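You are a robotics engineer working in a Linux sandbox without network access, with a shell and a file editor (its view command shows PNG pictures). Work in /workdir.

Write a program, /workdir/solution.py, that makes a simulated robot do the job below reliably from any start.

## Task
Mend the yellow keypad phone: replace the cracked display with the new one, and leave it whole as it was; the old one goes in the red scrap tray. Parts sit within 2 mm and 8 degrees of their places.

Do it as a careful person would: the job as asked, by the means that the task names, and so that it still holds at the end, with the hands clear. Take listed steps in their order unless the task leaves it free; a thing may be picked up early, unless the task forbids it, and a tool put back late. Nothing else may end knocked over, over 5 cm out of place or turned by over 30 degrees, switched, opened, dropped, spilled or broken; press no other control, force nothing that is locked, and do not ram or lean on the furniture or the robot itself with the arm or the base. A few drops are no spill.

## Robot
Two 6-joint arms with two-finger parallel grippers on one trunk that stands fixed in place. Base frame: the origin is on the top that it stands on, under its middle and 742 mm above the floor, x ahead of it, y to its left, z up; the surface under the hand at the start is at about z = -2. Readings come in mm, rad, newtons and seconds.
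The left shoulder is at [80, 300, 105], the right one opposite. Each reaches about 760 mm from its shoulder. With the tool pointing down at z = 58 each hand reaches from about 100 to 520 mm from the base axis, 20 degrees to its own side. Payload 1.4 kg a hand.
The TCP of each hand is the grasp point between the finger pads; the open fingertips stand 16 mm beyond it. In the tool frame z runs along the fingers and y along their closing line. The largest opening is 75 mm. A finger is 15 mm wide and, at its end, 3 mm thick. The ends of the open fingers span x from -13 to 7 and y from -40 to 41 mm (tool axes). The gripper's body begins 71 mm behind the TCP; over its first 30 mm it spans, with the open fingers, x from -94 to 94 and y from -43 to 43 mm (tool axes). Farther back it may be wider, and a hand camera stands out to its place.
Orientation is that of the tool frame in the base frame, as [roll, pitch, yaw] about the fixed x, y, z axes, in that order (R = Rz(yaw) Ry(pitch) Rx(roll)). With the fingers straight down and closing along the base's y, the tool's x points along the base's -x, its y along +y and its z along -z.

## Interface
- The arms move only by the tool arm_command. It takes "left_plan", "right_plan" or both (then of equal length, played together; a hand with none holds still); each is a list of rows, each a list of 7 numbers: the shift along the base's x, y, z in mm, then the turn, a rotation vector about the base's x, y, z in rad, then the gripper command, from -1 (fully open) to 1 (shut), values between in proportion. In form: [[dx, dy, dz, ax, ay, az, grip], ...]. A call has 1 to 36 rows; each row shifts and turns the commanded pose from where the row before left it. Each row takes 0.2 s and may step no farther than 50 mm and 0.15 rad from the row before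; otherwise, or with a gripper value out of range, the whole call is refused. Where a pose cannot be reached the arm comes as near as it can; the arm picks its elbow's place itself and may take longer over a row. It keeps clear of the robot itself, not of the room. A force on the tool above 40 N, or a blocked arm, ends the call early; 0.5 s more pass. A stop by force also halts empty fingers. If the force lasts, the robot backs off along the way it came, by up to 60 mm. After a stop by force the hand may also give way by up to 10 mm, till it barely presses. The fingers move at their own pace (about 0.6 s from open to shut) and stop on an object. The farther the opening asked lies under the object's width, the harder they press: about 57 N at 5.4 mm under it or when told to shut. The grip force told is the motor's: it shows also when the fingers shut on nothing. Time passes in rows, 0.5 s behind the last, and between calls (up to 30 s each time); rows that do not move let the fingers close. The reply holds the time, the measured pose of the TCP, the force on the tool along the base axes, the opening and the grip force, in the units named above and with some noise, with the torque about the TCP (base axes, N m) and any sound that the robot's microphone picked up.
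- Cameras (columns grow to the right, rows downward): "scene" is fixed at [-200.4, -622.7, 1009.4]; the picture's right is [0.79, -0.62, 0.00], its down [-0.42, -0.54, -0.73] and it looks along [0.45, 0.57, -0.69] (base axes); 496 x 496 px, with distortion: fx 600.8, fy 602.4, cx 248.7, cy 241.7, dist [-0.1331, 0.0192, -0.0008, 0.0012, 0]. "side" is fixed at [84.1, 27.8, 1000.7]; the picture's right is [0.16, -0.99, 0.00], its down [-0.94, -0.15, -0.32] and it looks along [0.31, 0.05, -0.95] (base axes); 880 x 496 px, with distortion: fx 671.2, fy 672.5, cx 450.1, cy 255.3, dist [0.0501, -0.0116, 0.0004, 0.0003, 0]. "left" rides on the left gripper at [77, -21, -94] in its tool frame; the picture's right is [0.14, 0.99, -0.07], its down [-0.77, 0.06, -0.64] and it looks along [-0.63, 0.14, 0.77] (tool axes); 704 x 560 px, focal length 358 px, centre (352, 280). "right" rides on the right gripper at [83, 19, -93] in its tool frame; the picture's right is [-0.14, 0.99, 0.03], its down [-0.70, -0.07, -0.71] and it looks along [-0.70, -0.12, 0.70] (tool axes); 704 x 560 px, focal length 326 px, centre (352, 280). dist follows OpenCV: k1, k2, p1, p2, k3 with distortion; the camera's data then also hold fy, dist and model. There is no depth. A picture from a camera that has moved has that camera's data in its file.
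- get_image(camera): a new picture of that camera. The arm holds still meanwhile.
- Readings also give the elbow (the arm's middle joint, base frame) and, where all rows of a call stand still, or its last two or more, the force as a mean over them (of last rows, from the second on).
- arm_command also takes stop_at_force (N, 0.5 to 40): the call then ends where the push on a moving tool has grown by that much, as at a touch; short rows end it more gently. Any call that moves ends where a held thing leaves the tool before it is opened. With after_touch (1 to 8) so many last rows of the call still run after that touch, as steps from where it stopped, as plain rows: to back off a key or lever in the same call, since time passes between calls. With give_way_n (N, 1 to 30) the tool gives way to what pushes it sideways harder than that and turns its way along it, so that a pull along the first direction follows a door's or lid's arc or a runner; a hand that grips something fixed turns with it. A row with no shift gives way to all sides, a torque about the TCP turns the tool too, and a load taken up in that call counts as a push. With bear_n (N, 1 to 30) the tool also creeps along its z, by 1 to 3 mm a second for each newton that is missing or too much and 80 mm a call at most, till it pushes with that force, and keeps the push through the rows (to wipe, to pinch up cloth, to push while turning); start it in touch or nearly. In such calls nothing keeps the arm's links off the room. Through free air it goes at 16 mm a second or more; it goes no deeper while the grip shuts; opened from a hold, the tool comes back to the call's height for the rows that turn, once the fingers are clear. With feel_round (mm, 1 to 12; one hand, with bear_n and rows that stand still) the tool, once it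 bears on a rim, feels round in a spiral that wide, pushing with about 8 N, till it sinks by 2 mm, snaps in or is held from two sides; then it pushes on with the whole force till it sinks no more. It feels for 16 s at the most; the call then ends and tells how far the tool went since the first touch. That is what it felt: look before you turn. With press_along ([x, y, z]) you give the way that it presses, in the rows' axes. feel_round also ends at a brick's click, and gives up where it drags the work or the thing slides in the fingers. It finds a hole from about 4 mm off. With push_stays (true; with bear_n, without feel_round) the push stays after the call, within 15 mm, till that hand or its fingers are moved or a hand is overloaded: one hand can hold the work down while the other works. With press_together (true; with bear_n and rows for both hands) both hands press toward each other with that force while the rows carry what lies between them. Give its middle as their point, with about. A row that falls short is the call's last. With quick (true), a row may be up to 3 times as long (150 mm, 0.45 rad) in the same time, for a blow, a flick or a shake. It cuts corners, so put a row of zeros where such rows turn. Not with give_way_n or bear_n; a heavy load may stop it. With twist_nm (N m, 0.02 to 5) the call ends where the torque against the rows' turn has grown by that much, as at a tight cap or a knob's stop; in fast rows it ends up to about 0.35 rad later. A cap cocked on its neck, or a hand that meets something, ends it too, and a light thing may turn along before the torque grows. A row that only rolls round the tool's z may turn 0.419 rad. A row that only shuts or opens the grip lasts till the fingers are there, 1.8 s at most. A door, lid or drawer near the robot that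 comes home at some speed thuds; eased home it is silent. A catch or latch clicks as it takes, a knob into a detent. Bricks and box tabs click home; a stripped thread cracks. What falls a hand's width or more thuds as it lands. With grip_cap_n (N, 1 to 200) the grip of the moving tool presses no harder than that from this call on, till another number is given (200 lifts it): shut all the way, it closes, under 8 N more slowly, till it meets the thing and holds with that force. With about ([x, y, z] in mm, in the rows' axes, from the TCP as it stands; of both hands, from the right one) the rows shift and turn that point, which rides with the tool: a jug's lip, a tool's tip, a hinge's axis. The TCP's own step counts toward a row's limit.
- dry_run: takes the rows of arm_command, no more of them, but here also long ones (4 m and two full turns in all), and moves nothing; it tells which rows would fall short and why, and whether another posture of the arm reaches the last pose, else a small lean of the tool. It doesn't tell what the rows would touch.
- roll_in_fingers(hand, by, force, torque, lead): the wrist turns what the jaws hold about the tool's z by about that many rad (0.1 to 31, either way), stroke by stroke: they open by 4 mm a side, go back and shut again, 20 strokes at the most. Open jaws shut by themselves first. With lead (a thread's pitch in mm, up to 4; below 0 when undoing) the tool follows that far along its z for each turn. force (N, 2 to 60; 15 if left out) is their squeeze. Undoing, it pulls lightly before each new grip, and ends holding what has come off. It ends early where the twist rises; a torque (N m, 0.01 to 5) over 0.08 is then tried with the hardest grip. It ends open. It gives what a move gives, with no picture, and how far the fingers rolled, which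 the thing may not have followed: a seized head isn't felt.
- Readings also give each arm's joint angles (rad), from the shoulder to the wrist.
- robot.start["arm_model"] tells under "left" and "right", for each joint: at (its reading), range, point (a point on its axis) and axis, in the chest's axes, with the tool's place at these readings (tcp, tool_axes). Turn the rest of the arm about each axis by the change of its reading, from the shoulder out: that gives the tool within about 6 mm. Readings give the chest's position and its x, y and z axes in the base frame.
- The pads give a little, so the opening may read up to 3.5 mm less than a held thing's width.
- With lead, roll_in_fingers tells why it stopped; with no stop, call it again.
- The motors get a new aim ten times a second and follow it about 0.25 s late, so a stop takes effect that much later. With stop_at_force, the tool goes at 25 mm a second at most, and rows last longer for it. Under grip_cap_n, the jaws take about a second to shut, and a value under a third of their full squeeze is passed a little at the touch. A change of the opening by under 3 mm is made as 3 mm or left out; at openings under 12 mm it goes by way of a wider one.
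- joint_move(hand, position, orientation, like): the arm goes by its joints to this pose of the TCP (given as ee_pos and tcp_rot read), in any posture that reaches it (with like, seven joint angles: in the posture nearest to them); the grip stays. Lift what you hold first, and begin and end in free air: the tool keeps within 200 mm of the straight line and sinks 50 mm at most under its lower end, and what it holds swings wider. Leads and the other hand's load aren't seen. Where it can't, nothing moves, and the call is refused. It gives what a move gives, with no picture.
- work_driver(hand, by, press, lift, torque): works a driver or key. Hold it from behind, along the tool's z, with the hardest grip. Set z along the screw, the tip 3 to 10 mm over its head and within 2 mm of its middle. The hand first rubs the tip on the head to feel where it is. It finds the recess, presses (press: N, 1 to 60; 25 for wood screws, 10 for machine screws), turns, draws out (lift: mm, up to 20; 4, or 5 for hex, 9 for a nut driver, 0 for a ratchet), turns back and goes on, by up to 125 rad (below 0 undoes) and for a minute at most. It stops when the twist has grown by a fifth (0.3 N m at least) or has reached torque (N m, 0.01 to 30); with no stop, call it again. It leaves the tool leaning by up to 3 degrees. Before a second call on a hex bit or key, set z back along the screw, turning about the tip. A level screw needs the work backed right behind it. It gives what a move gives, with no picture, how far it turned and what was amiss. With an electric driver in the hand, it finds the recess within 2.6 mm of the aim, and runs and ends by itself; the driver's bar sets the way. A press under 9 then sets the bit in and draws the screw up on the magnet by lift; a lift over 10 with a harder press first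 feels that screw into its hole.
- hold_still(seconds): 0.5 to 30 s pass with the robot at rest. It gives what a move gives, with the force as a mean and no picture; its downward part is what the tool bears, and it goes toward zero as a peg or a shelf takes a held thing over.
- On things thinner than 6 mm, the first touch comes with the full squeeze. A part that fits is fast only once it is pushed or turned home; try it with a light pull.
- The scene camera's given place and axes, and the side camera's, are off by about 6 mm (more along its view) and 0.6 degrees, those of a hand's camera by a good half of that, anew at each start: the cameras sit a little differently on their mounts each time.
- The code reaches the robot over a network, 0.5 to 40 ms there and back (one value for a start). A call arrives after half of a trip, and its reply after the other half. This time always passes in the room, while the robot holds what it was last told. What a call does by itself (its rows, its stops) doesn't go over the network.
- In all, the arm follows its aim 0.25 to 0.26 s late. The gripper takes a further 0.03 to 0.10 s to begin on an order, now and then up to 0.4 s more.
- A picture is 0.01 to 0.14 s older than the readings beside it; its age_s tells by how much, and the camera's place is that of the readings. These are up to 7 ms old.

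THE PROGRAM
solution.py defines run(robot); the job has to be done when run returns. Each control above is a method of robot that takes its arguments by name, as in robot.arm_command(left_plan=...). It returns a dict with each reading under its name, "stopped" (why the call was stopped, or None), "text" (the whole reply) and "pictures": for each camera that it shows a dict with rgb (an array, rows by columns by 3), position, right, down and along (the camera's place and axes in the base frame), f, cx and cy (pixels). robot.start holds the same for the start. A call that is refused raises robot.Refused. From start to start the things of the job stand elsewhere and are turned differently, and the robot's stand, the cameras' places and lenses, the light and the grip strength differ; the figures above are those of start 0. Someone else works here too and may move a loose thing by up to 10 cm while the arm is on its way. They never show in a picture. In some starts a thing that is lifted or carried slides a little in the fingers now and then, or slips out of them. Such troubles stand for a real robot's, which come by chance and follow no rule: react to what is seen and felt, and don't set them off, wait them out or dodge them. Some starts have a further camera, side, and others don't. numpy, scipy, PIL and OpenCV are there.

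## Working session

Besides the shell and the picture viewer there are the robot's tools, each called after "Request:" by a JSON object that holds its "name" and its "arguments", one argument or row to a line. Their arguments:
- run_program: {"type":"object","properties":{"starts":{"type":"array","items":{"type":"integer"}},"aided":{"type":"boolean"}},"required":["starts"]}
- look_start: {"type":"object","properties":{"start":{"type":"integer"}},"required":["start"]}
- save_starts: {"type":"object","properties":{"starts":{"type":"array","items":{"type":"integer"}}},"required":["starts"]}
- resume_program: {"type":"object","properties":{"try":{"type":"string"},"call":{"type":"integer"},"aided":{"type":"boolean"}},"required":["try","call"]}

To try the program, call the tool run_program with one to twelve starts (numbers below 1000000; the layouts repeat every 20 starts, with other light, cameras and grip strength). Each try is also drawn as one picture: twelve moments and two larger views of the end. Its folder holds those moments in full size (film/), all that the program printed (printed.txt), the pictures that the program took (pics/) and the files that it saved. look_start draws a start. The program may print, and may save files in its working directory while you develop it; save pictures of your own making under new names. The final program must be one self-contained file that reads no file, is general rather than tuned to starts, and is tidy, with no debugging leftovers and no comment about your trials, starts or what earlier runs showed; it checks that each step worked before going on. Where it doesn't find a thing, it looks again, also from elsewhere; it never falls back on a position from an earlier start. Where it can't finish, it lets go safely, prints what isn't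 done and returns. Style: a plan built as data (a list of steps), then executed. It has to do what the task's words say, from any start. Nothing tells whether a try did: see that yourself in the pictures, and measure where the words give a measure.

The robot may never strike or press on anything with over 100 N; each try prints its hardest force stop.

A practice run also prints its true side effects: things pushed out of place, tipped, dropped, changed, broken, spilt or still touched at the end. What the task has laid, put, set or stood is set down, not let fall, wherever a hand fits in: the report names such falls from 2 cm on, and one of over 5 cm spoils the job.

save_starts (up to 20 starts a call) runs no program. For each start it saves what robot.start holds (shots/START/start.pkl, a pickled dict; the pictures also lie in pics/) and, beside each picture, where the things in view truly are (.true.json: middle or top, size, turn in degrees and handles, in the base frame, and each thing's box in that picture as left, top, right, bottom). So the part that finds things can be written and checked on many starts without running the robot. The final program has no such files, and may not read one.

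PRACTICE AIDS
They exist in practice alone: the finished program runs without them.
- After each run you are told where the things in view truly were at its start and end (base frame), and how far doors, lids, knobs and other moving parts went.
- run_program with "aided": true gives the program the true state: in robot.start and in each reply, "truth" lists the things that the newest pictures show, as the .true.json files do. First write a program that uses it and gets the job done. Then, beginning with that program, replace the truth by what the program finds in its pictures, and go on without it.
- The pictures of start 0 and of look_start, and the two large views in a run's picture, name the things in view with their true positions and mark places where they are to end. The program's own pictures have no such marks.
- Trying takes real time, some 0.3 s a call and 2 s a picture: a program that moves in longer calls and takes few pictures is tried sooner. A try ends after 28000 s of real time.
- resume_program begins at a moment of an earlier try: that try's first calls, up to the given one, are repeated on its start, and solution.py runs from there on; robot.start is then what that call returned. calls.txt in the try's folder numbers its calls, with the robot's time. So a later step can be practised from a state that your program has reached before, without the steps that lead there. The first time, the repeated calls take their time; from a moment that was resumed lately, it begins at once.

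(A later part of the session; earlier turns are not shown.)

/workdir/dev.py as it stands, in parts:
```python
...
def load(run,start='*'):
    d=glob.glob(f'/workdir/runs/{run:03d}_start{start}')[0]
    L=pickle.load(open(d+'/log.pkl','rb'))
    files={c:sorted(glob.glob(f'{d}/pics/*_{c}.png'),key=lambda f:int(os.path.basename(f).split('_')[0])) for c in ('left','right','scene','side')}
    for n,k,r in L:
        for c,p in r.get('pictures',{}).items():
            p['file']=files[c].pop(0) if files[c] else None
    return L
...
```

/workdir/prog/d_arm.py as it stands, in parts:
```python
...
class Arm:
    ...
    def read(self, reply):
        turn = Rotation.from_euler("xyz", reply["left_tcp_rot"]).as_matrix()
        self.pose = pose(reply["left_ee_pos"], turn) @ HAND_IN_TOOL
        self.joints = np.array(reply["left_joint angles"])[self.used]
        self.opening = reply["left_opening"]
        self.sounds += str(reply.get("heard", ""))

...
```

```bash
cd /workdir && sed -n 420,900p prog/e_work.py
```

```text
            self.approach(part)
        if part.fallen:
            self.make_room(part)
        part.misses += 1
        grip, exact = self.grip_for(part)
        if abs(self.arm.width - self.span(part)) > 3:
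            self.arm.grip(self.span(part))
        clearance = part.extent[2] - grip[2, 3] + (7 if exact else 9)
        self.go(raised(self.where(part) @ grip, clearance + 5))
        if not self.align(lambda: self.where(part) @ raised(grip, clearance), part, CLOSE):
            raise Mishap(f"the hand does not come to rest over the {part.name}")
        if exact:
            tolerance = np.r_[1.5, 1.5, 0.55 * part.leeway, CLOSE[3:]]
            if not self.align(lambda: self.where(part) @ grip, part, tolerance):
                raise Mishap(f"the fingers do not come to rest beside the {part.name}")
        elif part.fallen and self.feel_down(part.pose @ grip, 3.5):
            self.bed_down(part)
        else:
            self.arm.ease(self.reading(self.where(part) @ grip), swing=(1.1, 0.9), strokes=4)
        self.arm.grip(0, part.squeeze)
        if not self.feels(part):
            part.pose, part.seated = self.where(part), False
            raise Mishap(f"the fingers missed the {part.name}")
        self.see(part)
        self.hold, self.held = inv(self.hand) @ self.where(part), part
        part.seated = part.fallen = False

    def unsnap(self, part):
        """Pull a little harder each time, so that only the weakest catch opens."""
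        start, self.arm.sounds = self.arm.pose, ""
        for force in np.geomspace(4, 36, 30):
            self.arm.tug(start, force, part.rocking)
            if "pop" in self.arm.sounds or self.arm.pose[2, 3] > start[2, 3] + 5:
                self.latched &= self.arm.sounds.count("pop") < 2
                return
        raise Mishap(f"the {part.name} does not come off")

    def lift(self, part):
        start = self.arm.pose
        if self.may_be_caught(part):
            self.unsnap(part)
        self.arm.goal = self.arm.pose
        height = max(start[2, 3] + part.entry + 5, self.arm.pose[2, 3] - 10)
        self.arm.ease(self.arm.leaned(at_height(start, height)), pace=3)
        if not self.feels(part):
            raise Mishap(f"the {part.name} slipped")
        part.misses, part.tried = 0, ()

    def require_parted(self, part):
        """Check that the rest of the phone has stayed in the jig under the lifted part."""
        if part.name == "cover":
            self.travel(self.seat(part) @ pose((25, 0, part.entry + 6)) @ inv(self.hold))
        rest, spread = self.phone()[1:], (1, 1, 2, 0.01, 0.02, 0.01)
        for _ in range(4):
            view = self.look()
            self.sight_jig(view, [self.jig])
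            self.track(view, part)
            stayed = fit(self.sights(view, rest), self.seat(part), spread)[1]
            if stayed > 0.6:
                return
            self.attach(part, rest)
            if fit(self.sights(view, [part]), self.where(part), spread)[1] > max(0.7, stayed + 0.5):
                self.latched = False
                raise Mishap("the phone has come out of the jig")
            self.attach(part, [])
            self.rise(3)

    def attach(self, part, load):
        """Note which parts hang on this one; those that no longer do are in their seats."""
        for piece in (*part.load, *load):
            piece.pose, piece.seated = None, piece not in load
        part.load = tuple(load)

    def release(self):
        part = self.held
        part.pose, self.held = self.where(part), None
        self.arm.grip(self.span(part))
        self.rise(part.extent[2] - offset(self.hand, part.pose)[2] + 7)

    def set_down(self, spot):
        """Lower the held part onto a spot, let go, and see that it lies there."""
        part, goal = self.held, spot @ inv(self.hold)
        above = self.reading(raised(goal, 14))
        goal = goal @ inv(above) @ self.arm.leaned(above)
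        self.go(raised(goal, 18))
        self.arm.settle(self.reading(raised(goal, 12)))
        self.lower(goal)
        self.release()
        self.see(part)

    def strain(self, spot):
        """How far a spot lies outside the range in which the arm works best."""
        radius = distance(spot, self.arm.base)
        return max(radius - 340, 220 - radius, 0)

    def effort(self, spot):
        return distance(spot, self.jig.pose) + 2 * self.strain(spot)

    def usable(self, hand):
        return self.is_roomy(hand) and self.arm.reaches(self.reading(raised(hand, 25)))

    def board_rib(self):
        """The rib kept for the board, which is too thin to be taken off the table again."""
        ribs = [rib for rib in self.ribs if self.usable(rib.pose)]
        if not ribs:
            raise Mishap("no rib of the parts mat was found in reach")
        return min(ribs, key=lambda rib: self.effort(rib.pose))

    def is_free(self, part, rib, spot):
        """Whether the part and the fingers fit on a spot, on a rib or else on the bare table."""
        taken = [(other.pose, other.extent) for other in self.known()
                 if other is not part and not other.seated]
        taken.append((self.board_rib().pose, self.parts["board"].extent))
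        if not rib:
            taken += [(other.pose, MAT_ROUND_RIB) for other in self.ribs]
        room = part.extent[:2] + ((7, 12) if rib else (14, 22))
        return (all(np.any(np.abs(offset(spot, frame)[:2]) > room + extent[:2])
                    for frame, extent in taken)
                and (bool(rib) or self.table.is_bare(spot, *room)))

    def free_place(self, part):
        """A rib (or None for the bare table) and the spot on it where the held part can lie.

        The mat and the way to it are kept free as long as there is room elsewhere.
        """
        if part.name == "board":
            return self.board_rib(), self.board_rib().pose
        places = [(90, rib, rib.pose @ pose((x, 0, 0))) for rib in self.ribs for x in part.rib_places]
        places += [(80 if y < -10 else 0, None, self.jig.pose @ pose((x, y, 0)))
                   for x in range(-210, 31, 10) for y in range(-130, 181, 10)]
        for _, rib, spot in sorted(places, key=lambda place: place[0] + self.effort(place[2])):
            if self.is_free(part, rib, spot) and self.usable(spot @ inv(self.hold)):
                return rib, spot
        raise Mishap(f"there is no room for the {part.name}")

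    def put_aside(self, part):
        """Lay the held part on a free place, after a look that the place is still there."""
        for _ in range(5):
            rib, spot = self.free_place(part)
            beside = spot @ pose((-15, 50 if rib else 0, 0)) @ inv(self.hold)
            self.go(at_height(beside, self.clear_height()))
            view = self.look()
            self.track(view, part)
            if rib:
                found = self.spot_ribs(view, rib.pose, 25)
                if found:
                    spot, rib.pose = found[0][1] @ inv(rib.pose) @ spot, found[0][1]
                    return self.set_down(spot)
                self.look_round()
            else:
                self.table.update(view, self.screens())
                if self.is_free(part, None, spot):
                    return self.set_down(spot)
        raise Mishap(f"no place stays free for the {part.name}")

    def look_round(self, wanted=()):
        """Map the bare table and the mat's ribs, and keep the best sighting of wanted things."""
        ribs, best = [], {thing: (0.0, thing.pose) for thing in wanted}
        for x, y in OUTLOOKS:
            self.go(self.outlook(self.jig.pose @ pose((x, y, 0))))
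            view = self.look()
            self.table.update(view, self.screens())
            ribs += self.spot_ribs(view, self.in_sight(view, 11), 130)
            for thing in wanted:
                if best[thing][0] < 0.9 and (score := self.spot(view, thing)) > best[thing][0]:
                    best[thing] = score, thing.pose
                thing.pose = best[thing][1]
        self.ribs = []
        for _, frame in sorted(ribs, key=lambda rib: -rib[0]):
            in_row = any(50 < distance(frame, other) < 95 and abs(offset(other, frame)[5]) < 0.07
                         for _, other in ribs)
            if in_row and all(distance(frame, rib.pose) > 50 for rib in self.ribs):
                self.ribs.append(Thing("rib", RIB_ON_MAT, pose=frame))

    def hover(self, part, lean=pose()):
        """Hold a part just above its seat; one that sits askew is laid down and taken anew."""
        def goal():
            return raised(self.seat(part) @ lean @ inv(self.hold), part.entry)

        for _ in range(4):
            self.take(part)
            if part.load or self.holds_well(part):
                self.go(raised(goal(), 6))
                self.see(part)
                if not self.align(goal, part, EXACT):
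                    raise Mishap(f"the {part.name} does not come to rest over its seat")
                if part.load or self.holds_well(part, slack=1.3):
                    self.arm.sounds = ""
                    return
            self.put_aside(part)
        raise Mishap(f"the {part.name} does not sit well in the fingers")

    def coax(self, part, tolerance, aside=pose()):
        """Slide the held part, which rests on the phone, until it is seen right over its seat."""
        for _ in range(5):
            self.see(part)
            miss = difference(self.seat(part) @ aside, self.where(part))
            if norm(miss[:2]) < tolerance:
                return
            self.arm.ease(shifted(self.arm.goal, miss * (1, 1, 0, 0, 0, 1)), (1.1, 0.8), 4)

    def put_in(self, part, tolerance, aside=pose()):
        self.hover(part, aside)
        self.lower(self.seat(part) @ aside @ inv(self.hold))
        self.coax(part, tolerance, aside)

    def require_fit(self, part, sideways, height, angle):
        """Check that the part, as last seen, is no farther than this from its seat."""
        error = offset(self.where(part), self.seat(part))
        if norm(error[:2]) > sideways or error[2] > height or norm(error[3:]) > angle:
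            raise Mishap(f"the {part.name} is not in its seat")

    def require_seated(self, part, sideways, angle):
        """Look at a part that was let go in its seat; if it stands proud, it appears shifted."""
        part.pose = at_height(part.pose, self.seat(part)[2, 3])
        self.see(part)
        self.require_fit(part, sideways, 1, angle)
        part.seated = True

    def touch(self, top):
        """Rest the fingertips on a place on top of the phone or of a loose part."""
        self.arm.grip(16)
        self.go(raised(top, 18))
        self.align(lambda: raised(top, 12), None, CLOSE)
        self.lower(top)

    def secure_phone(self):
        """If the phone has come out of the jig's catch, put it back and press it home."""
        for part in self.parts.values():
            if part.load:
                self.put_in(part, 0.6)
                self.release()
                self.require_seated(part, 3.5, 0.08)
                self.attach(part, [])
        if not self.latched and not self.held:
            self.touch(self.phone_top())
            self.arm.sounds = ""
            if self.press():
                self.arm.sounds = ""
                self.press()
            self.rise(16)
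            self.latched = True

    def recover(self):
        """Take stock after a mishap and get clear of whatever the hand touches."""
        self.arm.goal = self.arm.pose
        self.arm.ease(self.arm.pose)
        part = self.held
        if part and not self.feels(part):
            part.pose, part.fallen, self.held = self.where(part), True, None
        if not self.held and self.arm.opening > 20:
            self.arm.grip(max(self.arm.width, self.arm.opening + 8))
        self.rise(np.clip(self.clear_height() - self.hand[2, 3], 0, 16))


# ---------------------------------------------------------------- the job

class Job(Handler):
    """The steps of PLAN.  Each one checks its result and can be begun again after a mishap."""

    def calibrate(self, _):
        """Find the camera's place on the hand from the fingers' outlines at several openings."""
        self.travel(self.arm.base @ pose((200, -95, 45)))
        sights = []
        for width in (15, 35, 55, FULL_OPENING):
            self.arm.grip(width)
            fingers = placed(hand_model(self.arm.opening), pose(), moves=True)
            sights.append((View(self.picture(), self.mounting), fingers))
        moved, share = fit(sights, self.mounting, (3, 3, 5, 0.002, 0.002, 0.002), 40)
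        if share < 0.45:
            raise Mishap("the fingers were not recognised")
        self.mounting = self.mounting @ inv(moved) @ self.mounting

    def find_phone(self):
        solids = placed(self.solids(self.phone()), inv(self.jig.pose))
        for x, y in ((200, -95), (260, -160), (150, -160), (200, 20), (290, -60), (200, -250)):
            self.travel(self.arm.base @ pose((x, y, 45)))
            found, share = self.recognise(self.look(), solids, self.screens(), (0,))
            if share > 0.7:
                self.jig.pose = levelled(found)
                self.learn_hand(self.jig.pose @ inv(found) @ self.hand)
                return
        raise Mishap("the phone was not found")

    def measure(self, _):
        """Find the phone; get its heading from the arm's moves and its size from a touch."""
        self.find_phone()
        seen, read = [], []
        for x, y in ((-40, 0), (-10, 35), (25, 0), (-10, -35)):
            self.travel(self.jig.pose @ pose((x, y, 72)))
            self.see()
            seen.append(offset(self.hand, self.jig.pose)[:2] @ (1, 1j))
            read.append(self.arm.pose[:2, 3] @ (1, 1j))
        stretch = np.polyfit(seen, read, 1)[0]
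        if not 0.8 < abs(stretch) * self.jig.scale < 1.25:
            raise Mishap("what was taken for the phone has the wrong size")
        self.rescale(abs(stretch))
        hand, axes = inv(self.jig.pose) @ self.hand, pose(turn=(0, 0, np.angle(stretch)))
        self.jig.pose = pose((self.arm.pose - axes @ hand)[:3, 3]) @ axes
        self.learn_hand(self.jig.pose @ hand)

        top = self.phone_top()
        self.touch(top)
        self.see()
        camera_height = (self.hand @ self.mounting - top)[2, 3]
        tips = apply(self.hand, slab(-5.6, 5.6, 9, 0, 0))[:, 2].min() - top[2, 3]
        self.rescale(1 - tips / camera_height)
        self.rise(16)
        self.arm.grip(FULL_OPENING)
        self.table = TableMap(self.look(), self.jig.pose)

    def survey(self, _):
        wanted = [self.tray, self.parts["new display"]]
        self.look_round(wanted)
        for thing in wanted:
            if thing.pose is None:
                self.search(thing)
        self.board_rib()

    def park(self, part):
        self.secure_phone()
        self.take(part)
        self.put_aside(part)

    def in_tray(self, part):
        """Whether a loose part lies with all its corners within the tray's rim."""
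        if part.seated or part is self.held:
            return False
        corners = apply(inv(self.tray.pose) @ part.pose, part.solids[0].corners)
        return np.abs(corners[:, :2]).max() < 49 and corners[:, 2].max() < 14

    def scrap(self, part):
        if not (part.seated or part is self.held):
            self.approach(part)
        if not self.in_tray(part):
            self.take(part)
            self.approach(self.tray)
            self.set_down(self.tray.pose)
        self.approach(self.tray)
        self.see(part)
        if not self.in_tray(part):
            raise Mishap(f"the {part.name} is not in the tray")

    def lay_in(self, part):
        """Put a display into its shallow pocket: one corner first, which finds the pocket's own."""
        corner = part.extent * (-1, 1, 0)

        def tipped(x, y, z, share):
            turn = share * np.radians([-2.5, -3, 0])
            return pose(corner + (x, y, z), turn) @ pose(-corner)

        self.hover(part, tipped(2.5, -2.5, 0, 1))
        sink = -0.6 - 1.2 * self.arm.give()[1]
        for frame, swing in ((tipped(2.5, -2.5, sink, 1), 1.0), (tipped(-6, 8, sink, 1), 1.0),
                             (tipped(-6, 8, sink, 0), 1.0), (tipped(0, 0, sink, 0), 0.7)):
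            self.arm.ease(self.reading(self.seat(part) @ frame @ inv(self.hold)),
                          swing=(1.0, swing), strokes=4, pace=1.6)
        self.coax(part, 0.55)
        self.release()
        self.require_seated(part, 1.0, 0.04)

    def mount(self, part):
        """Lower the board onto the pins of its posts."""
        self.put_in(part, 0.55)
        self.require_fit(part, 1.0, 1.0, 0.1)
        self.release()
        self.require_seated(part, 1.0, 0.04)

    def snap_on(self, part):
        """Press a part into its catch; those at the ends keep a little away from the cradle."""
        self.put_in(part, 0.9, aside=pose((0.012 * part.origin[0], 0, 0)))
        self.require_fit(part, 1.6, 2.7, 0.1)
        snapped = self.press()
        self.release()
        if not snapped:
            self.touch(raised(self.seat(part), part.extent[2]))
            snapped = self.press()
            self.rise(12)
            self.arm.grip(self.span(part))
        if not snapped:
            raise Mishap(f"the {part.name} does not snap in")
        self.require_seated(part, 2.0, 0.1)

    def withdraw(self):
        """Put down what is still held and take the hand away from the work."""
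        if self.held:
            try:
                self.put_aside(self.held)
            except Mishap:
                self.recover()
        if self.held:
            self.lower(raised(self.hand, -12))
            self.release()
        self.go(self.outlook(self.hand @ pose((-40, 0, 0))))


def attempt(job, title, action):
    """Do one step, beginning again after each mishap; tells whether it got done."""
    for count in range(ATTEMPTS):
        try:
            if count:
                job.recover()
            action()
            return True
        except (Mishap, job.robot.Refused) as mishap:
            print(f"{title}: {mishap}")
    return False


def run(robot):
    job = Job(robot)
    steps = list(PLAN)
    while steps:
        verb, name = steps[0]
        if not attempt(job, f"{verb} {name}", lambda: getattr(job, verb)(job.parts.get(name))):
            break
        steps.pop(0)
    attempt(job, "withdraw", job.withdraw)
    if steps:
        print("Not done:", ", ".join(" ".join(step) for step in steps))
    else:
        print("The phone is mended and the cracked display lies in the tray.")
```

```bash
cd /workdir && cat prog/c_vision.py prog/z_debug.py exp/common.py exp/e7.py; cat res.py build.sh dl.sh lg.sh
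```

```text
# ---------------------------------------------------------------- vision

# Halves the part of a colour difference that light and shade can explain.
HUE_FIRST = np.eye(3, dtype=np.float32) - np.float32(0.5 / 3)


def tone(rgb):
    """Colour on a scale where differences do not depend on exposure or cast."""
    return np.log(np.asarray(rgb, np.float32) + 12) @ HUE_FIRST


class View:
    """A picture together with the pose of the camera that took it."""

    def __init__(self, picture, camera):
        self.camera = camera
        self.image = cv2.GaussianBlur(np.asarray(picture["rgb"], np.float32), (0, 0), 0.7)
        self.size = np.array(self.image.shape[1::-1])
        self.focal = float(picture["f"])
        self.centre = np.array([picture["cx"], picture["cy"]]) - 0.5

    def project(self, points):
        """Pixels and depths of points."""
        local = apply(inv(self.camera), points)
        depth = np.maximum(local[..., 2], 1)
        return local[..., :2] / depth[..., None] * self.focal + self.centre, depth

    def inside(self, pixels, margin=4):
        return ((pixels > margin) & (pixels < self.size - 1 - margin)).all(axis=-1)

    def colours(self, pixels):
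        return cv2.remap(self.image, pixels.astype(np.float32), None, cv2.INTER_LINEAR,
                         borderMode=cv2.BORDER_REPLICATE)

    def paint(self, solids):
        """Function that tells which solid (counted from 1) is seen at given pixels."""
        labels = np.zeros(self.size[::-1], np.uint8)
        for number, solid in enumerate(solids, 1):
            pixels, depth = self.project(solid.corners)
            if depth.max() > 15:
                fill(labels, pixels, number)

        def seen_at(pixels):
            index = np.clip(np.round(pixels), 0, self.size - 1).astype(int)
            return labels[index[..., 1], index[..., 0]]
        return seen_at

    def ground_plan(self, points, screens):
        """Tones at a grid of points, and which of them are not hidden by the screens."""
        pixels, depth = self.project(points)
        visible = self.inside(pixels) & (depth > 15) & (self.paint(screens)(pixels) == 0)
        visible = cv2.erode(visible.astype(np.uint8), np.ones((3, 3), np.uint8)) > 0
        return tone(self.colours(pixels)), visible


def fill(image, points, value):
    hull = cv2.convexHull(points.astype(np.float32))
    cv2.fillConvexPoly(image, np.round(hull * 16).astype(np.int32), value, cv2.LINE_8, 4)


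def outline(view, scene, spacing=4.0):
    """Visible points on the outlines of the solids that move, with the contrast expected there."""
    scene = sorted(scene, key=lambda solid: solid.layer)
    rows = [np.zeros((0, 7))]
    for number, solid in enumerate(scene, 1):
        if not (solid.moves and solid.weight):
            continue
        pixels, depth = view.project(solid.corners)
        if depth.min() < 15:
            continue
        first = cv2.convexHull(pixels.astype(np.float32), returnPoints=False)[:, 0]
        second = np.roll(first, -1)
        sides = pixels[second] - pixels[first]
        lengths = norm(sides, axis=1) + 1e-9
        run = np.r_[0, np.cumsum(lengths)]
        count = int(np.clip(run[-1] / spacing, 12, 400))
        along = (np.arange(count) + 0.5) * run[-1] / count
        side = np.searchsorted(run, along) - 1
        a, b, share = first[side], second[side], (along - run[side]) / lengths[side]
        share = (share * depth[a] / (share * depth[a] + (1 - share) * depth[b]))[:, None]
        rows.append(np.c_[solid.corners[a] * (1 - share) + solid.corners[b] * share,
                          sides[side, ::-1] * (1, -1) / lengths[side, None],
                          np.tile((number, solid.weight), (count, 1))])
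    rows = np.vstack(rows)
    points, normals, own = rows[:, :3], rows[:, 3:5], rows[:, 5].astype(int)
    pixels = view.project(points)[0]
    seen_at = view.paint(scene)
    deep, within, beside, beyond = (seen_at(pixels + d * normals) for d in (-2.5, -1, 2, 3.5))
    tones = tone([COLOURS["ground"]] + [COLOURS[solid.colour] for solid in scene])
    contrast = tones[beside] - tones[own]
    strength = norm(contrast, axis=1)
    keep = ((deep <= own) & (within == own) & (beside < own) & (beyond < own)
            & view.inside(pixels) & (strength > 0.15))
    return SimpleNamespace(points=points[keep], pixels=pixels[keep], normals=normals[keep],
                           weights=rows[keep, 6], strength=strength[keep], view=view,
                           contrast=contrast[keep] / strength[keep, None])


def edges_nearby(line, reach):
    """Offsets and qualities of the picture's edges along each normal of an outline."""
    steps = np.arange(-reach - 2, reach + 3.0)
    pixels = line.pixels[:, None] + steps[:, None] * line.normals[:, None]
    tangents = line.normals[:, None, ::-1] * (1, -1)
    profile = sum(line.view.colours(pixels + d * tangents) for d in (-1.3, 0, 1.3)) / 3
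    slope = norm(profile[:, 2:] - profile[:, :-2], axis=2)
    before, here, after = slope[:, :-2], slope[:, 1:-1], slope[:, 2:]
    change = tone(profile[:, 4:]) - tone(profile[:, :-4])
    wanted = np.einsum("nkc,nc->nk", change, line.contrast)
    quality = ((here >= before) & (here > after) & (here > 5)) * 1.0
    quality *= np.clip((wanted - 0.04) / np.minimum(0.45 * line.strength[:, None], 0.3), 0, 1)
    quality *= np.clip(2 * wanted / (norm(change, axis=2) + 1e-6) - 0.4, 0, 1)
    fraction = 0.5 * (before - after) / np.minimum(before - 2 * here + after, -1e-6)
    return steps[2:-2] + np.clip(fraction, -0.5, 0.5), quality


def edges_afar(line, reach):
    """Like edges_nearby, from the shift, turn and zoom that suit the whole outline best."""
    tones = tone(cv2.GaussianBlur(line.view.image, (0, 0), 1.3))
    slopes = np.dstack([cv2.Sobel(tones, -1, 1, 0), cv2.Sobel(tones, -1, 0, 1)]) / 8
    spokes = (line.pixels - line.pixels.mean(axis=0)) @ (1, 1j)
    changes = 0.035 * (np.arange(-2, 3) if reach > 30 else np.arange(-1, 2))
    warps = np.array([spokes * (zoom + 1j * turn) for zoom in changes for turn in changes])
    warps = np.stack([warps.real, warps.imag], axis=-1)
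    half, rim = reach // 2, int(np.abs(warps).max() / 2) + 1
    size, pad = 2 * half + 1, 2 * (half + rim)
    slopes = np.pad(slopes, ((pad, pad), (pad, pad), (0, 0)))
    probes = (line.normals[:, :, None] * line.contrast[:, None]).reshape(-1, 6).astype(np.float32)
    corners = np.round(warps / 2).astype(int) + rim
    votes = np.zeros((len(warps), size, size), np.float32)
    for i, (u, v) in enumerate(np.round(line.pixels).astype(int)):
        window = slopes[v:v + 2 * pad + 1:2, u:u + 2 * pad + 1:2]
        vote = np.clip(window @ probes[i] / 0.05 - 0.1, 0, 1) * float(line.weights[i])
        for tally, (column, row) in zip(votes, corners[:, i]):
            tally += vote[row:row + size, column:column + size]
    best, row, column = np.unravel_index(votes.argmax(), votes.shape)
    moves = warps[best] + 2 * (np.array([column, row]) - half)
    return (moves * line.normals).sum(axis=1)[:, None], np.full((len(moves), 1), 1e5)


def fit(sights, pivot, spread, reach=0):
    """Move the solids that move until their outlines lie on the edges in the pictures.

    sights are pairs of a view and a scene; spread tells how far the solids may be
    expected to shift along and turn about the axes of pivot; reach is the width of
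    the first search in pixels.  Gives the moved pivot and the share of the outline found.
    """
    prior = np.diag(np.asarray(spread, float) ** -2)
    stages = [(edges_afar, reach, 6, (1e3,) * 4)] if reach else []
    stages += [(edges_nearby, 7, 4, (6, 4, 3, 2, 2)), (edges_nearby, 4, 4, (2, 1.5, 1.2, 1.2))]
    frame = pivot
    for find_edges, width, spacing, blurs in stages:
        motion, matches = frame @ inv(pivot), []
        for view, scene in sights:
            moved = [placed([s], motion, True)[0] if s.moves else s for s in scene]
            line = outline(view, moved, spacing)
            if len(line.points) < 15:
                return pivot, 0.0
            matches.append((line, apply(inv(frame), line.points), *find_edges(line, width)))
        for blur in blurs:
            matrix, pull, shares = prior.copy(), -prior @ offset(frame, pivot), []
            for line, local, offsets, quality in matches:
                view = line.view
                pixels, depth = view.project(apply(frame, local))
                misses = offsets - ((pixels - line.pixels) * line.normals).sum(axis=1)[:, None]
                trust = quality / (1 + (misses / blur) ** 2) ** 2
                best = np.arange(len(trust)), trust.argmax(axis=1)
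                slope = np.c_[line.normals * view.focal,
                              -(line.normals * (pixels - view.centre)).sum(axis=1)]
                slope = slope / depth[:, None] @ (inv(view.camera) @ frame)[:3, :3]
                slope = np.c_[slope, np.cross(local, slope)]
                weighted = slope.T * trust[best] * line.weights / blur ** 2
                matrix += weighted @ slope
                pull += weighted @ misses[best]
                found = (np.abs(misses[best]) < 1) & (quality[best] > 0.3)
                shares.append(np.average(found, weights=line.weights))
            step = np.linalg.solve(matrix, pull)
            frame = frame @ pose(step[:3], step[3:])
    return frame, float(np.mean(shares))


def fit_lying(view, solids, backdrop, guess, reach, rise=8.0, margin=0.03):
    """Like fit, for a thing that is taken to lie level unless a tilt suits better by a margin."""
    def fit_from(pivot, lean):
        scene = backdrop + placed(solids, pivot, moves=True)
        return fit([(view, scene)], pivot, (12, 12, rise, lean, lean, 0.15), reach)

    level, share = fit_from(levelled(guess), 0.004)
    if share < 1 - margin:
        tilted, tilted_share = fit_from(guess, 0.15)
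        if tilted_share > share + margin:
            return tilted, tilted_share
    return levelled(level), share


def grid(centre, half, cell):
    """Level square grid of points; columns run along x and rows along y."""
    steps = np.arange(-int(half / cell), int(half / cell) + 1) * cell
    x, y = np.meshgrid(steps, steps)
    return np.dstack([x, y, 0 * x]) + centre


def likely_places(view, solids, near, radius, turns, screens, count=3, cell=1.5):
    """Scores and poses, best first, where the colours look like these solids lying level."""
    points = grid(near[:3, 3], radius + np.abs(solids[0].corners).max() + 8, cell)
    image, visible = view.ground_plan(points, screens)
    if not visible.any():
        return []
    visible = visible.astype(np.float32)
    image = (image - image[visible > 0].mean(axis=0)) * visible[..., None]
    channels, energy = cv2.split(image), (image ** 2).sum(axis=2)
    ray = near[:3, 3] - view.camera[:3, 3]

    def sums(values, stencil):
        return cv2.filter2D(values, -1, np.ascontiguousarray(stencil, np.float32),
                            borderType=cv2.BORDER_CONSTANT)

    solids, scores = sorted(solids, key=lambda solid: solid.layer), []
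    tones = tone([COLOURS["ground"]] + [COLOURS[solid.colour] for solid in solids])
    for turn in turns:
        shapes = [apply(pose(turn=(0, 0, heading(near) + turn)), s.corners) for s in solids]
        shapes = [(s[:, :2] - s[:, 2:] * ray[:2] / ray[2]) / cell for s in shapes]
        half = int(np.abs(np.vstack(shapes)).max()) + 5
        labels = np.zeros((2 * half + 1, 2 * half + 1), np.uint8)
        for number, shape in enumerate(shapes, 1):
            fill(labels, shape + half, number)
        mask = cv2.dilate(labels, np.ones((7, 7), np.uint8)) > 0
        model = (tones[labels] - tones[labels[mask]].mean(axis=0)) * mask[..., None]
        area = np.maximum(sums(visible, mask), 1)
        both, of_image = 0, sums(energy, mask)
        of_model = sums(visible, (model ** 2).sum(axis=2))
        for channel, wanted in zip(channels, cv2.split(model)):
            image_sum, model_sum = sums(channel, mask), sums(visible, wanted)
            both += sums(channel, wanted) - image_sum * model_sum / area
            of_image -= image_sum ** 2 / area
            of_model -= model_sum ** 2 / area
        of_model = np.maximum(of_model, 0.6 * (model ** 2).sum())
        scores.append(both / np.sqrt(np.maximum(of_image, 0.1 * of_model) * of_model))
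    best, which, places = np.max(scores, axis=0), np.argmax(scores, axis=0), []
    best[norm(points - near[:3, 3], axis=2) > radius] = 0
    for _ in range(count):
        peak = np.unravel_index(best.argmax(), best.shape)
        frame = pose(points[peak], (0, 0, heading(near) + turns[which[peak]]))
        places.append((float(best[peak]), frame))
        best[norm(points - points[peak], axis=2) < 42] = 0
    return places


class TableMap:
    """Where the table was bare when it was last seen."""
    CELL = 3.0

    def __init__(self, view, jig):
        self.points = grid(jig[:3, 3], 330, self.CELL)
        self.bare = np.zeros(self.points.shape[:2], bool)
        around_jig = apply(jig, slab(-100, 100, 60, 0, 0, 25))[None]
        pixels = view.project(around_jig)[0]
        self.colour = np.median(tone(view.colours(pixels))[view.inside(pixels)], axis=0)

    def update(self, view, screens):
        tones, visible = view.ground_plan(self.points, screens)
        visible &= norm(self.points - view.camera[:3, 3], axis=2) < 340
        change = cv2.blur(tones, (3, 3)) - self.colour
        hue_change = change - change.mean(axis=2, keepdims=True)
        alike = (norm(hue_change, axis=2) < 0.16) & (norm(change, axis=2) < 0.6)
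        self.bare[visible] = alike[visible]

    def is_bare(self, frame, half_length, half_width):
        x, y = np.meshgrid(np.linspace(-1, 1, 25) * half_length,
                           np.linspace(-1, 1, 17) * half_width)
        cells = (apply(frame, np.dstack([x, y, 0 * x])) - self.points[0, 0]) / self.CELL
        cells = np.clip(np.round(cells), 0, len(self.bare) - 1).astype(int)
        return self.bare[cells[..., 1], cells[..., 0]].mean() > 0.985




# ================================================================ development only
import pickle as _pickle, traceback as _tb, time as _time
np.set_printoptions(precision=2, suppress=True, linewidth=200)
class _Logged:
    def __init__(s, robot):
        s._r = robot; s.start = robot.start; s.Refused = robot.Refused; s.log = [('start', {}, s._slim(robot.start))]; s.n = 0; s.t = 0; s.truth = {}
    def _slim(s, r):
        return {k: (v if k != 'pictures' else {c: {a: b for a, b in q.items() if a != 'rgb'} for c, q in v.items()}) for k, v in r.items()}
    def __getattr__(s, n):
        f = getattr(s._r, n)
        def g(**k):
            r = f(**k); s.log.append((n, k, s._slim(r))); s.n += 1; s.t = r.get('time', s.t)
            if r.get('heard') or r.get('stopped'): _say('   HEARD', r.get('heard'), r.get('stopped'), r.get('left_contact_force'))
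            return r
        return g
    def note(s, **k): s.log.append(('note', k, {}))
_L = []; _S = {}
def _say(*a): _L.append('%3d %4.0f ' % (_S['robot'].n, _S['robot'].t) + ' '.join(str(x) for x in a))
def _deg(d): return np.r_[d[:3], np.degrees(d[3:])]
def _wrap(owner, name, after=None, before=None):
    f = owner[name] if isinstance(owner, dict) else getattr(owner, name)
    def g(*a, **k):
        if before: before(*a, **k)
        r = f(*a, **k)
        if after: after(r, *a, **k)
        return r
    if isinstance(owner, dict): owner[name] = g
    else: setattr(owner, name, g)
def _state(j):
    return dict(bias=j.bias.copy(), mounting=j.mounting, read=j.arm.pose, opening=j.arm.opening, held=j.held and j.held.name, hold=j.hold,
                things={t.name: (t.pose, t.seated, t.fallen, t.scale) for t in [j.jig, j.tray, *j.parts.values()]}, ribs=[r.pose for r in j.ribs])
def _nm(a): return [getattr(x, 'name', '') for x in a if hasattr(x, 'name')]
_wrap(globals(), 'fit', after=lambda r, *a, **k: _S.setdefault('q', []).append(round(r[1], 2)))
_wrap(Bench, 'look', after=lambda r, j: (j.robot.note(tag='look', n=j.robot.n, **_state(j)), _S.pop('q', 0)))
def _saw(r, j, part=None):
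    x = ''
    if part is not None and part is j.held: x = 'hold %s' % _deg(offset(inv(j.hold), np.eye(4)))
    elif part is not None: x = 'hand-part %s' % _deg(offset(j.hand, j.where(part)))
    else: x = 'hand %s bias %s' % (_deg(offset(j.hand, j.jig.pose)), _deg(j.bias))
    if part is not None and not part.seated and distance(j.where(part), j.seat(part)) < 15: x += ' seat %s' % _deg(offset(j.where(part), j.seat(part)))
    _say('    see', _S.pop('q', ''), x)
_wrap(Bench, 'see', after=_saw)
_wrap(Bench, 'rescale', after=lambda r, j, f: _say('  scale', round(j.jig.scale, 4)))
_wrap(Bench, 'spot', after=lambda r, j, v, t: _say('  spot', t.name, round(r, 2), sorted(_S.pop('q', [0]))[-1], _deg(offset(t.pose, j.jig.pose)) if r else ''))
_wrap(Bench, 'spot_ribs', after=lambda r, *a: _say('  ribs', [(round(s, 2), *np.round(f[:2, 3]).tolist(), round(np.degrees(heading(f)))) for s, f in r]))
_wrap(Bench, 'track', after=lambda r, j, v, t: r or _say('  LOST', t.name, _S.get('q')))
_wrap(Arm, 'settle', after=lambda r, a, g, *x: _say('      settle', _deg(difference(a.pose, g)), 'sag', a.sag * 1000))
_wrap(Arm, 'travel', after=lambda r, a, g, **k: _say('      travel', np.round(g[:3, 3]), round(np.degrees(tilt(g))), _deg(difference(a.pose, g))))
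_wrap(Arm, 'grip', after=lambda r, a, w, *x: _say('      grip', round(w, 1), a.opening))
_wrap(Handler, 'grip_for', after=lambda r, j, p: p.fallen and _say('  grip_for', r[0][:3, 3], r[1]))
_wrap(Handler, 'best_shift', after=lambda r, j, p: _say('  drag from', np.round(_deg(offset(p.pose, j.jig.pose))), j.best_place(p)[1], 'by', np.round(r[0] @ j.jig.pose[:3, :2]), r[1]))
_wrap(Handler, 'lower', after=lambda r, j, g: _say('    lowered', _deg(offset(j.hand, g))))
_wrap(Handler, 'free_place', after=lambda r, j, p: _say('  place', 'rib' if r[0] else 'table', np.round(offset(r[1], j.jig.pose)[:2])))
_wrap(Handler, 'require_fit', before=lambda j, p, *a: _say('  misfit', p.name, 'held' if j.held else 'free', _deg(offset(j.where(p), j.seat(p)))))
_wrap(Handler, 'unsnap', before=lambda j, p: _S.update(n0=j.robot.n), after=lambda r, j, p: _say('  unsnap', p.name, j.robot.n - _S['n0'], j.robot.log[-2][2].get('left_contact_force'), j.robot.log[-2][2].get('left_wrist_torque'), j.arm.sounds))
_wrap(Handler, 'require_parted', after=lambda r, j, p: _say('  parted', _S.pop('q', '')))
_wrap(Job, 'survey', after=lambda r, j, _: j.robot.note(tag='map', bare=j.table.bare))
for _n in 'grasp lift release set_down hover press recover search approach bed_down'.split(): _wrap(Handler, _n, before=lambda j, *a, _n=_n, **k: _say(' ', _n, *_nm(a)))
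for _n in {v for v, _ in PLAN}: _wrap(Job, _n, before=lambda j, *a, _n=_n: _say('==', _n, *_nm(a)))
_wrap(Mishap, '__init__', before=lambda e, m: 'out of reach' in m or _say('!! MISHAP', m, _S.get('q', '')))
_run = run
def run(robot):
    _S['robot'] = robot = _Logged(robot)
    try: _run(robot)
    except Exception: _say(_tb.format_exc()); print(_tb.format_exc()[-600:])
    finally:
        _pickle.dump(robot.log, open('log.pkl', 'wb')); open('debug.txt', 'w').write('\n'.join(_L) + '\n')

def wrench(j, rest, w, strokes=2, swing=1.0):
    a = j.arm; q = a.inverse(rest); dq = a.forward(q)[1].T @ np.asarray(w, float) / STIFFNESS
    sw = np.outer(swing * (-1.) ** np.arange(strokes), SWAY * a.friction(rest))
    a.sounds = ''; a.goal = rest; a.play([*np.repeat(q + dq + sw, 2, axis=0), q + dq])
    r = j.robot.log[-1][2]
    return np.r_[r['left_contact_force'], r['left_wrist_torque']]
def truth(j):
    T = {}
    for cam in ('left',):
        T.update({t['name']: t for t in j.robot.get_image(camera=cam).get('truth', []) if 'centre' in t})
    return {k.split()[-2 if 'module' in k else -1]: round(T[k]['centre'][2], 1) for k in T if k in ('keypad phone front', 'yellow phone cover', 'antenna module', 'speaker module', 'long circuit board', 'battery cradle', 'blue phone battery')}

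_D = dict(armed=False, rng=np.random.default_rng(1))
def arm_drop(j, share=None):
    _D.update(armed=True, share=share)
    if 'on' in _D: return
    _D['on'] = 1; a = j.arm; travel, send = a.travel, a.send
    _D['rng'] = np.random.default_rng(int(abs(j.jig.pose[0, 3]) * 1000))
    def travel2(goal, **k):
        if not (_D['armed'] and j.held and not j.held.load and distance(goal, a.goal) > 55): return travel(goal, **k)
        _D['armed'] = False; before = a.commanded @ inv(HAND_IN_TOOL)
        def send2(rows, **o):
            share = _D['share'] or _D['rng'].uniform(0.1, 0.95); n = max(1, int(round(share * (len(rows) - 3))))
            g = float(1 - 2 * (a.opening + 8) / FULL_OPENING)
            rows = rows[:n] + [rows[n][:6] + [g]]; c = before
            for r in rows: c = shifted(c, np.array(r[:6]))
            a.send = send; send(rows + [[0, 0, 0, 0, 0, 0, g]] + [[0, 0, 0, 0, 0, 0, 1]] * 4); a.commanded = c @ HAND_IN_TOOL; a.goal = a.pose
            _say('DROP', j.held.name, np.round(offset(j.where(j.held), j.jig.pose)[:3]))
            raise Mishap('DROP')
        a.send = send2; travel(goal, **k)
    a.travel = travel2
def run(robot):
    j, step = restore(robot); b = j.held; back = [v for v, n in PLAN[9:] if n == b.name][0]
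    globals()['print'] = lambda *a: None
    for s in (0.35, 0.55, 0.45):
        for verb, share in (('park', s), (back, 0.9 - s)):
            arm_drop(j, share)
            if not attempt(j, verb, lambda: getattr(j, verb)(b)): return
# res.py run start call [exp]: build solution.py that goes on from that call with the job's state restored
import sys,base64,zlib,re
exec(open('tmp/base.py').read())
run_,st,call=map(int,sys.argv[1:4]); L=load(run_,st); start=L[0][2]
tool=lambda r: pose(r['left_ee_pos'],Rotation.from_euler('xyz',r['left_tcp_rot']).as_matrix())
cmd=tool(start); i=0; g=-1; bare=None
for n,k,r in L[1:]:
    if n=='note':
        if 'things' in k: state=k
        if 'bare' in k: bare=k['bare']
        continue
    if i==call: break
    i+=1
    if n=='arm_command':
        for row in k['left_plan']: cmd=shifted(cmd,np.array(row[:6])); g=row[6]
        if r['stopped']: cmd=tool(r)
step=0; sag=np.zeros(6)
for l in open(glob.glob(f'runs/{run_:03d}_start{st}')[0]+'/debug.txt'):
    w=l.split()
    if not w[0].isdigit() or int(w[0])>call: break
    if w[2]=='==': step=[n for n,p in enumerate(PLAN) if p[0]==w[3] and (len(w)==4 or p[1]==' '.join(w[4:]))][0]
    if ' sag ' in l: sag=np.array(re.findall(r'-?[\d.]+(?:e-?\d+)?',l.split('sag')[1]),float)/1000
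blob=base64.b64encode(zlib.compress(pickle.dumps(dict(state=state,bare=bare,cmd=cmd,g=g,step=step,sag=sag,start={k:start[k] for k in ('arm_model','chest position')})))).decode()
src=''.join(open(f).read() for f in sorted(glob.glob('prog/[a-e]_*.py')))+open('exp/common.py').read()+'''
def restore(robot):
    import base64, zlib, pickle
    D = pickle.loads(zlib.decompress(base64.b64decode(%r))); k = D['state']
    robot.start = {**robot.start, **D['start']}; robot.log[0][2].update(D['start'])
    j = Job(robot); j.bias = k['bias']; j.mounting = k['mounting']; j.hold = k['hold']
    for t in [j.jig, j.tray, *j.parts.values()]: t.pose, t.seated, t.fallen, t.scale = k['things'][t.name]
    j.held = j.parts.get(k['held']); j.ribs = [Thing("rib",RIB_ON_MAT,pose=q) for q in k['ribs']]
    if k.get('mat') is not None: j.mat = k['mat']
    j.table = TableMap.__new__(TableMap); j.table.points = grid(j.jig.pose[:3, 3], 330, 3.0); j.table.bare = D['bare']; j.table.update = lambda *a: None
    j.arm.commanded = D['cmd'] @ HAND_IN_TOOL; j.arm.width = (1 - D['g']) * FULL_OPENING / 2; j.arm.sag = D['sag']
    return j, D['step']
def run(robot):
    j, step = restore(robot)
    for verb, name in PLAN[step:]:
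        if not attempt(j, verb + ' ' + name, lambda: getattr(j, verb)(j.parts.get(name))): return
    print('done')
''' % blob
if len(sys.argv)>4: src+=open(f'exp/{sys.argv[4]}.py').read()
open('solution.py','w').write(src+open('prog/z_debug.py').read()); print(PLAN[step],state['held'],state['n'])
#!/bin/sh
cd /workdir; cat prog/[a-e]_*.py > solution.py
[ "$1" = final ] || cat prog/z_debug.py >> solution.py
python -c "import ast;ast.parse(open('solution.py').read())"
#!/bin/sh
# dl.sh run start [from to]: the log's lines about drops and mishaps
f=$(ls -d runs/$(printf %03d $1)_start$2)/debug.txt
awk -v a=${3:-0} -v b=${4:-99999} '$1+0>=a && $1+0<=b' $f | grep "DROP \|MISHAP\|grip_for\|drag\|Error\|search\|place rib" | grep -v "MISHAP DROP" | sed -e 's/  */ /g' -e 's/\[ /[/g' -e 's/ \]/]/g' -e 's/\(\.[0-9]\)[0-9]/\1/g' -e 's/(stopped in row.*hand): //' -e 's/; the commanded.*//' | cut -c1-150
#!/bin/sh
# lg.sh run start from to [pattern to drop]
f=$(ls -d runs/$(printf %03d $1)_start$2)/debug.txt
awk -v a=$3 -v b=$4 '$1>=a && $1<=b' $f | grep -v "${5:-XXXX}" | sed -e 's/  */ /g' -e 's/\[ /[/g' -e 's/ \]/]/g' | cut -c1-190
```

```bash
cd /workdir && ./lg.sh 49 13 485 512; grep -h "HEARD" runs/04[0-9]_start*/debug.txt | grep -i "stop" | cut -c1-260 | head -20
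```

```text
485 1484 grip 0 37.6
486 1484 see [0.93] hand-part [-1.95 0.14 -1.72 0.09 -0.12 0.05]
486 1484 lift board
488 1488 see [0.95] hold [-2.09 0.11 -1.43 0.51 0.72 0.06]
489 1490 travel [216. 49. 41.] 3 [-0.45 -0.25 1.12 -0.19 -0.21 -0.28]
490 1496 DROP board [-39. -66. 41.]
490 1496 !! MISHAP DROP 
490 1496 recover
492 1500 == mount board
492 1500 hover board
492 1500 grasp board
493 1501 grip 44.3 44.1
493 1501 approach board
494 1502 travel [269. 121. 50.] 3 [-1.4 0.6 0.2 0.02 -0.02 -0.12]
495 1502 drag from [-41. -70. 2. 0. 0. 3.] 12.0 by [1. -10.] 12.0
495 1502 grip_for [-40.12 0. -1.6] False
496 1505 travel [232. 112. 51.] 3 [-1.25 -0.2 -0.08 -0.12 0.01 -0.04]
497 1507 travel [232. 112. 20.] 3 [-0.72 0.26 0.5 0.12 0.29 0.13]
498 1511 settle [0.27 0.22 -0.41 -0.06 -0.03 0.02] sag [1.92 -5.61 -8.74 14.2 1.42 -0.66]
499 1511 see [0.98, 0.65, 0.82] hand-part [-38.09 0.68 9.4 5.52 0.23 0.7]
500 1518 settle [-0.93 -0.19 0.43 0.01 0.16 0.12] sag [1.01 -4.87 -8.6 12.14 2.11 -2.94]
501 1518 see [0.89, 0.69, 0.84] hand-part [-40.85 0.04 8.46 -0.12 -0.11 0.04]
503 1526 bed_down board
505 1533 HEARD None stopped in row 1 (left hand): the force on the tool passed its limit at 113 N (the readings are from after the stop); the commanded pose is now the measured one [0.4, 0.2
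505 1533 !! MISHAP the arm stopped (stopped in row 1 (left hand): the force on the tool passed its limit at 113 N (the readings are from after the stop); the commanded pose is now the measur
505 1533 recover
507 1539 == mount board
507 1539 hover board
507 1539 grasp board
508 1540 grip 44.3 44.5
508 1540 approach board
509 1542 travel [227. 123. 52.] 5 [0.34 2.11 1.01 0.38 -0.17 -0.11]
510 1543 travel [270. 116. 52.] 3 [-0.08 0.87 0.17 0.31 0.17 -0.54]
511 1543 drag from [-41. -68. 0. 0. 0. 3.] 1.5 by [-38. 3.] 12.0
512 1545 grip 16 16.3
 22  545    HEARD None stopped in row 3 (left hand): the held thing left the tool; the commanded pose is now the measured one [-0.7, 0.0, 0.8]
 39  582    HEARD None stopped in row 3 (left hand): the held thing left the tool; the commanded pose is now the measured one [0.4, 0.7, 0.2]
 54  612    HEARD None stopped in row 4 (left hand): the held thing left the tool; the commanded pose is now the measured one [1.4, 0.1, -0.8]
 69  640    HEARD None stopped in row 4 (left hand): the held thing left the tool; the commanded pose is now the measured one [-0.7, 0.8, -0.6]
135  775    HEARD None stopped in row 4 (left hand): the held thing left the tool; the commanded pose is now the measured one [-0.1, 0.5, -0.2]
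150  803    HEARD None stopped in row 3 (left hand): the force on the tool passed its limit at 40 N (the readings are from after the stop); the commanded pose is now the measured one [-0.7, 0.1, 1.5]
166  838    HEARD None stopped in row 4 (left hand): the held thing left the tool; the commanded pose is now the measured one [-0.5, 0.5, -0.1]
187  887    HEARD None stopped in row 4 (left hand): the held thing left the tool; the commanded pose is now the measured one [0.5, -0.4, -0.1]
214  961    HEARD None stopped in row 4 (left hand): the held thing left the tool; the commanded pose is now the measured one [-0.2, -0.9, -0.2]
106  722    HEARD None stopped in row 4 (left hand): the held thing left the tool; the commanded pose is now the measured one [-0.4, 1.1, 0.9]
 33  573    HEARD None stopped in row 1 (left hand): the force on the tool passed its limit at 43 N (the readings are from after the stop); the commanded pose is now the measured one [2.9, -2.4, 2.1]
 67  653    HEARD None stopped in row 4 (left hand): the held thing left the tool; the commanded pose is now the measured one [0.9, 0.2, 0.5]
 98  726    HEARD None stopped in row 4 (left hand): the held thing left the tool; the commanded pose is now the measured one [-0.4, 0.6, 0.5]
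131  801    HEARD None stopped in row 4 (left hand): the held thing left the tool; the commanded pose is now the measured one [-0.6, -0.4, -0.5]
522 1694    HEARD None stopped in row 4 (left hand): the held thing left the tool; the commanded pose is now the measured one [-0.7, 0.4, -0.5]
553 1766    HEARD None stopped in row 4 (left hand): the held thing left the tool; the commanded pose is now the measured one [0.4, 0.7, 0.2]
629 1933    HEARD None stopped in row 6 (left hand): the held thing left the tool; the commanded pose is now the measured one [-0.1, -0.5, -0.7]
687 2059    HEARD None stopped in row 1 (left hand): the force on the tool passed its limit at 40 N (the readings are from after the stop); the commanded pose is now the measured one [0.9, 1.3, 3.4]
 16  188    HEARD None stopped in row 14 (left hand): the arm was blocked (forearm on something outside); the commanded pose is now the measured one [-0.2, -1.9, 1.0]
393 1270    HEARD None stopped in row 7 (left hand): the held thing left the tool; the commanded pose is now the measured one [0.1, -2.0, 3.8]
```

```bash
cd /workdir && cat tmp/base.py; python - <<'E'
exec(open('tmp/base.py').read())
L=load(49,13)
i=0
for n,k,r in L[1:]:
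    if n=='note': continue
    i+=1
    if 501<=i<=507: print(i,n,{a:b for a,b in k.items() if a!='left_plan'},len(k.get('left_plan',[])),r['left_ee_pos'],r['left_tcp_rot'],r['left_contact_force'],r['left_opening'],r['left_grip_force'],r['stopped'])
E
```

```text
from dev import *
import time
exec(''.join(open(f).read() for f in sorted(glob.glob('/workdir/prog/[a-e]_*.py'))))
np.set_printoptions(precision=2,suppress=True,linewidth=200)
dg=lambda d:np.r_[d[:3],np.degrees(d[3:])]
class R_:
    def get_image(s,camera): return dict(pictures=dict(left=s.pic))
MM=pickle.load(open('/workdir/tmp/mounts2.pkl','rb'))[1]; JJ=pickle.load(open('/workdir/tmp/jig3.pkl','rb'))
def job23(st):
    S=shots(23,st); T={o['tag']:o for o in S}; rb=R_(); rb.start=S[0]['start']; rb.pic=S[0]['pic']; j=Job(rb)
    def at(tag): rb.pic=T[tag]['pic']; j.arm.read(T[tag]['r']); return j.look()
    j.mounting=inv(MM[st]@HAND_IN_TOOL)
    j.jig.pose=JJ[st][1]
    for x in [j.jig,*j.parts.values()]: x.scale=JJ[st][2]
    j.sight_jig(at('near'))
    return j,at,start_of(st)[1]
def replay(run,st):
    """returns job, at(n) -> view with the state of the look at call n, list of ns"""
    L=load(run,st); rb=R_(); rb.start=L[0][2]; looks={}; r=L[0][2]
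    for i,(n,k,x) in enumerate(L):
        if 'left_ee_pos' in x: r=x
        if n=='note' and k['tag']=='look': looks[k['n']]=(k,L[i-1][2]['pictures']['left'],r)
    rb.pic=[x[2]['pictures']['left'] for x in L[1:] if x[0]=='get_image'][0]; j=Job(rb); j.log=L
    def at(n):
        k,p,r=looks[n]; p=dict(p); p['rgb']=rgb(p); rb.pic=p; j.arm.read(r); j.bias=k['bias'].copy(); j.mounting=k['mounting']; j.hold=k['hold']
        for t in [j.jig,j.tray,*j.parts.values()]: t.pose,t.seated,t.fallen,t.scale=k['things'].get(t.name) or (k['things']['phone'] if t.name=='jig' else (None,True,False,j.jig.scale))
        j.held=j.parts.get(k['held']); j.ribs=[Thing("rib",RIB_ON_MAT,pose=q) for q in k['ribs']]
        v=j.look(); v.rgb=p['rgb']; return v
    return j,at,sorted(looks)
def overlay(v,scene,s=2,pad=20,gamma=.7,box=None):
    line=outline(v,scene); off,q=edges_nearby(line,4); good=((abs(off)<1)&(q>.3)).any(1); uv=line.pixels
    x0,y0,x1,y1=box or (max(0,int(uv[:,0].min())-pad),max(0,int(uv[:,1].min())-pad),min(v.size[0],int(uv[:,0].max())+pad),min(v.size[1],int(uv[:,1].max())+pad))
    c=cv2.resize(v.rgb[y0:y1,x0:x1,::-1],None,fx=s,fy=s,interpolation=cv2.INTER_CUBIC); c=(255*(c/255.)**gamma).astype(np.uint8)
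    for p,g in zip(uv,good): cv2.circle(c,tuple(np.round(((p-(x0,y0)+.5)*s-.5)*16).astype(int)),18,(0,255,0) if g else (0,0,255),-1,cv2.LINE_AA,4)
    return c
def plan(v,F,k,z,xr,yr,s=7,gamma=.6):
    """rectified view of plane z (nominal jig coords) of frame F (jig-like origin); x up, y left"""
    xs=np.arange(xr[1],xr[0],-1/s); ys=np.arange(yr[1],yr[0],-1/s); Y,X=np.meshgrid(ys,xs)
    u=v.project(apply(F,np.dstack([X,Y,0*X+z])*k))[0].astype(np.float32)
    im=cv2.remap(v.rgb[:,:,::-1].copy(),u,None,cv2.INTER_CUBIC); im=(255*(im/255.)**gamma).astype(np.uint8)
    for x in range(int(np.ceil(xr[0]/10))*10,int(xr[1]),10):
        cv2.putText(im,str(x),(0,int((xr[1]-x)*s)+4),0,.4,(0,0,255))
        for y in range(int(np.ceil(yr[0]/10))*10,int(yr[1]),10): cv2.drawMarker(im,(int((yr[1]-y)*s),int((xr[1]-x)*s)),(0,0,255),cv2.MARKER_CROSS,5)
    return imTraceback (most recent call last):
  File "<stdin>", line 7, in <module>
KeyError: 'left_ee_pos'
```

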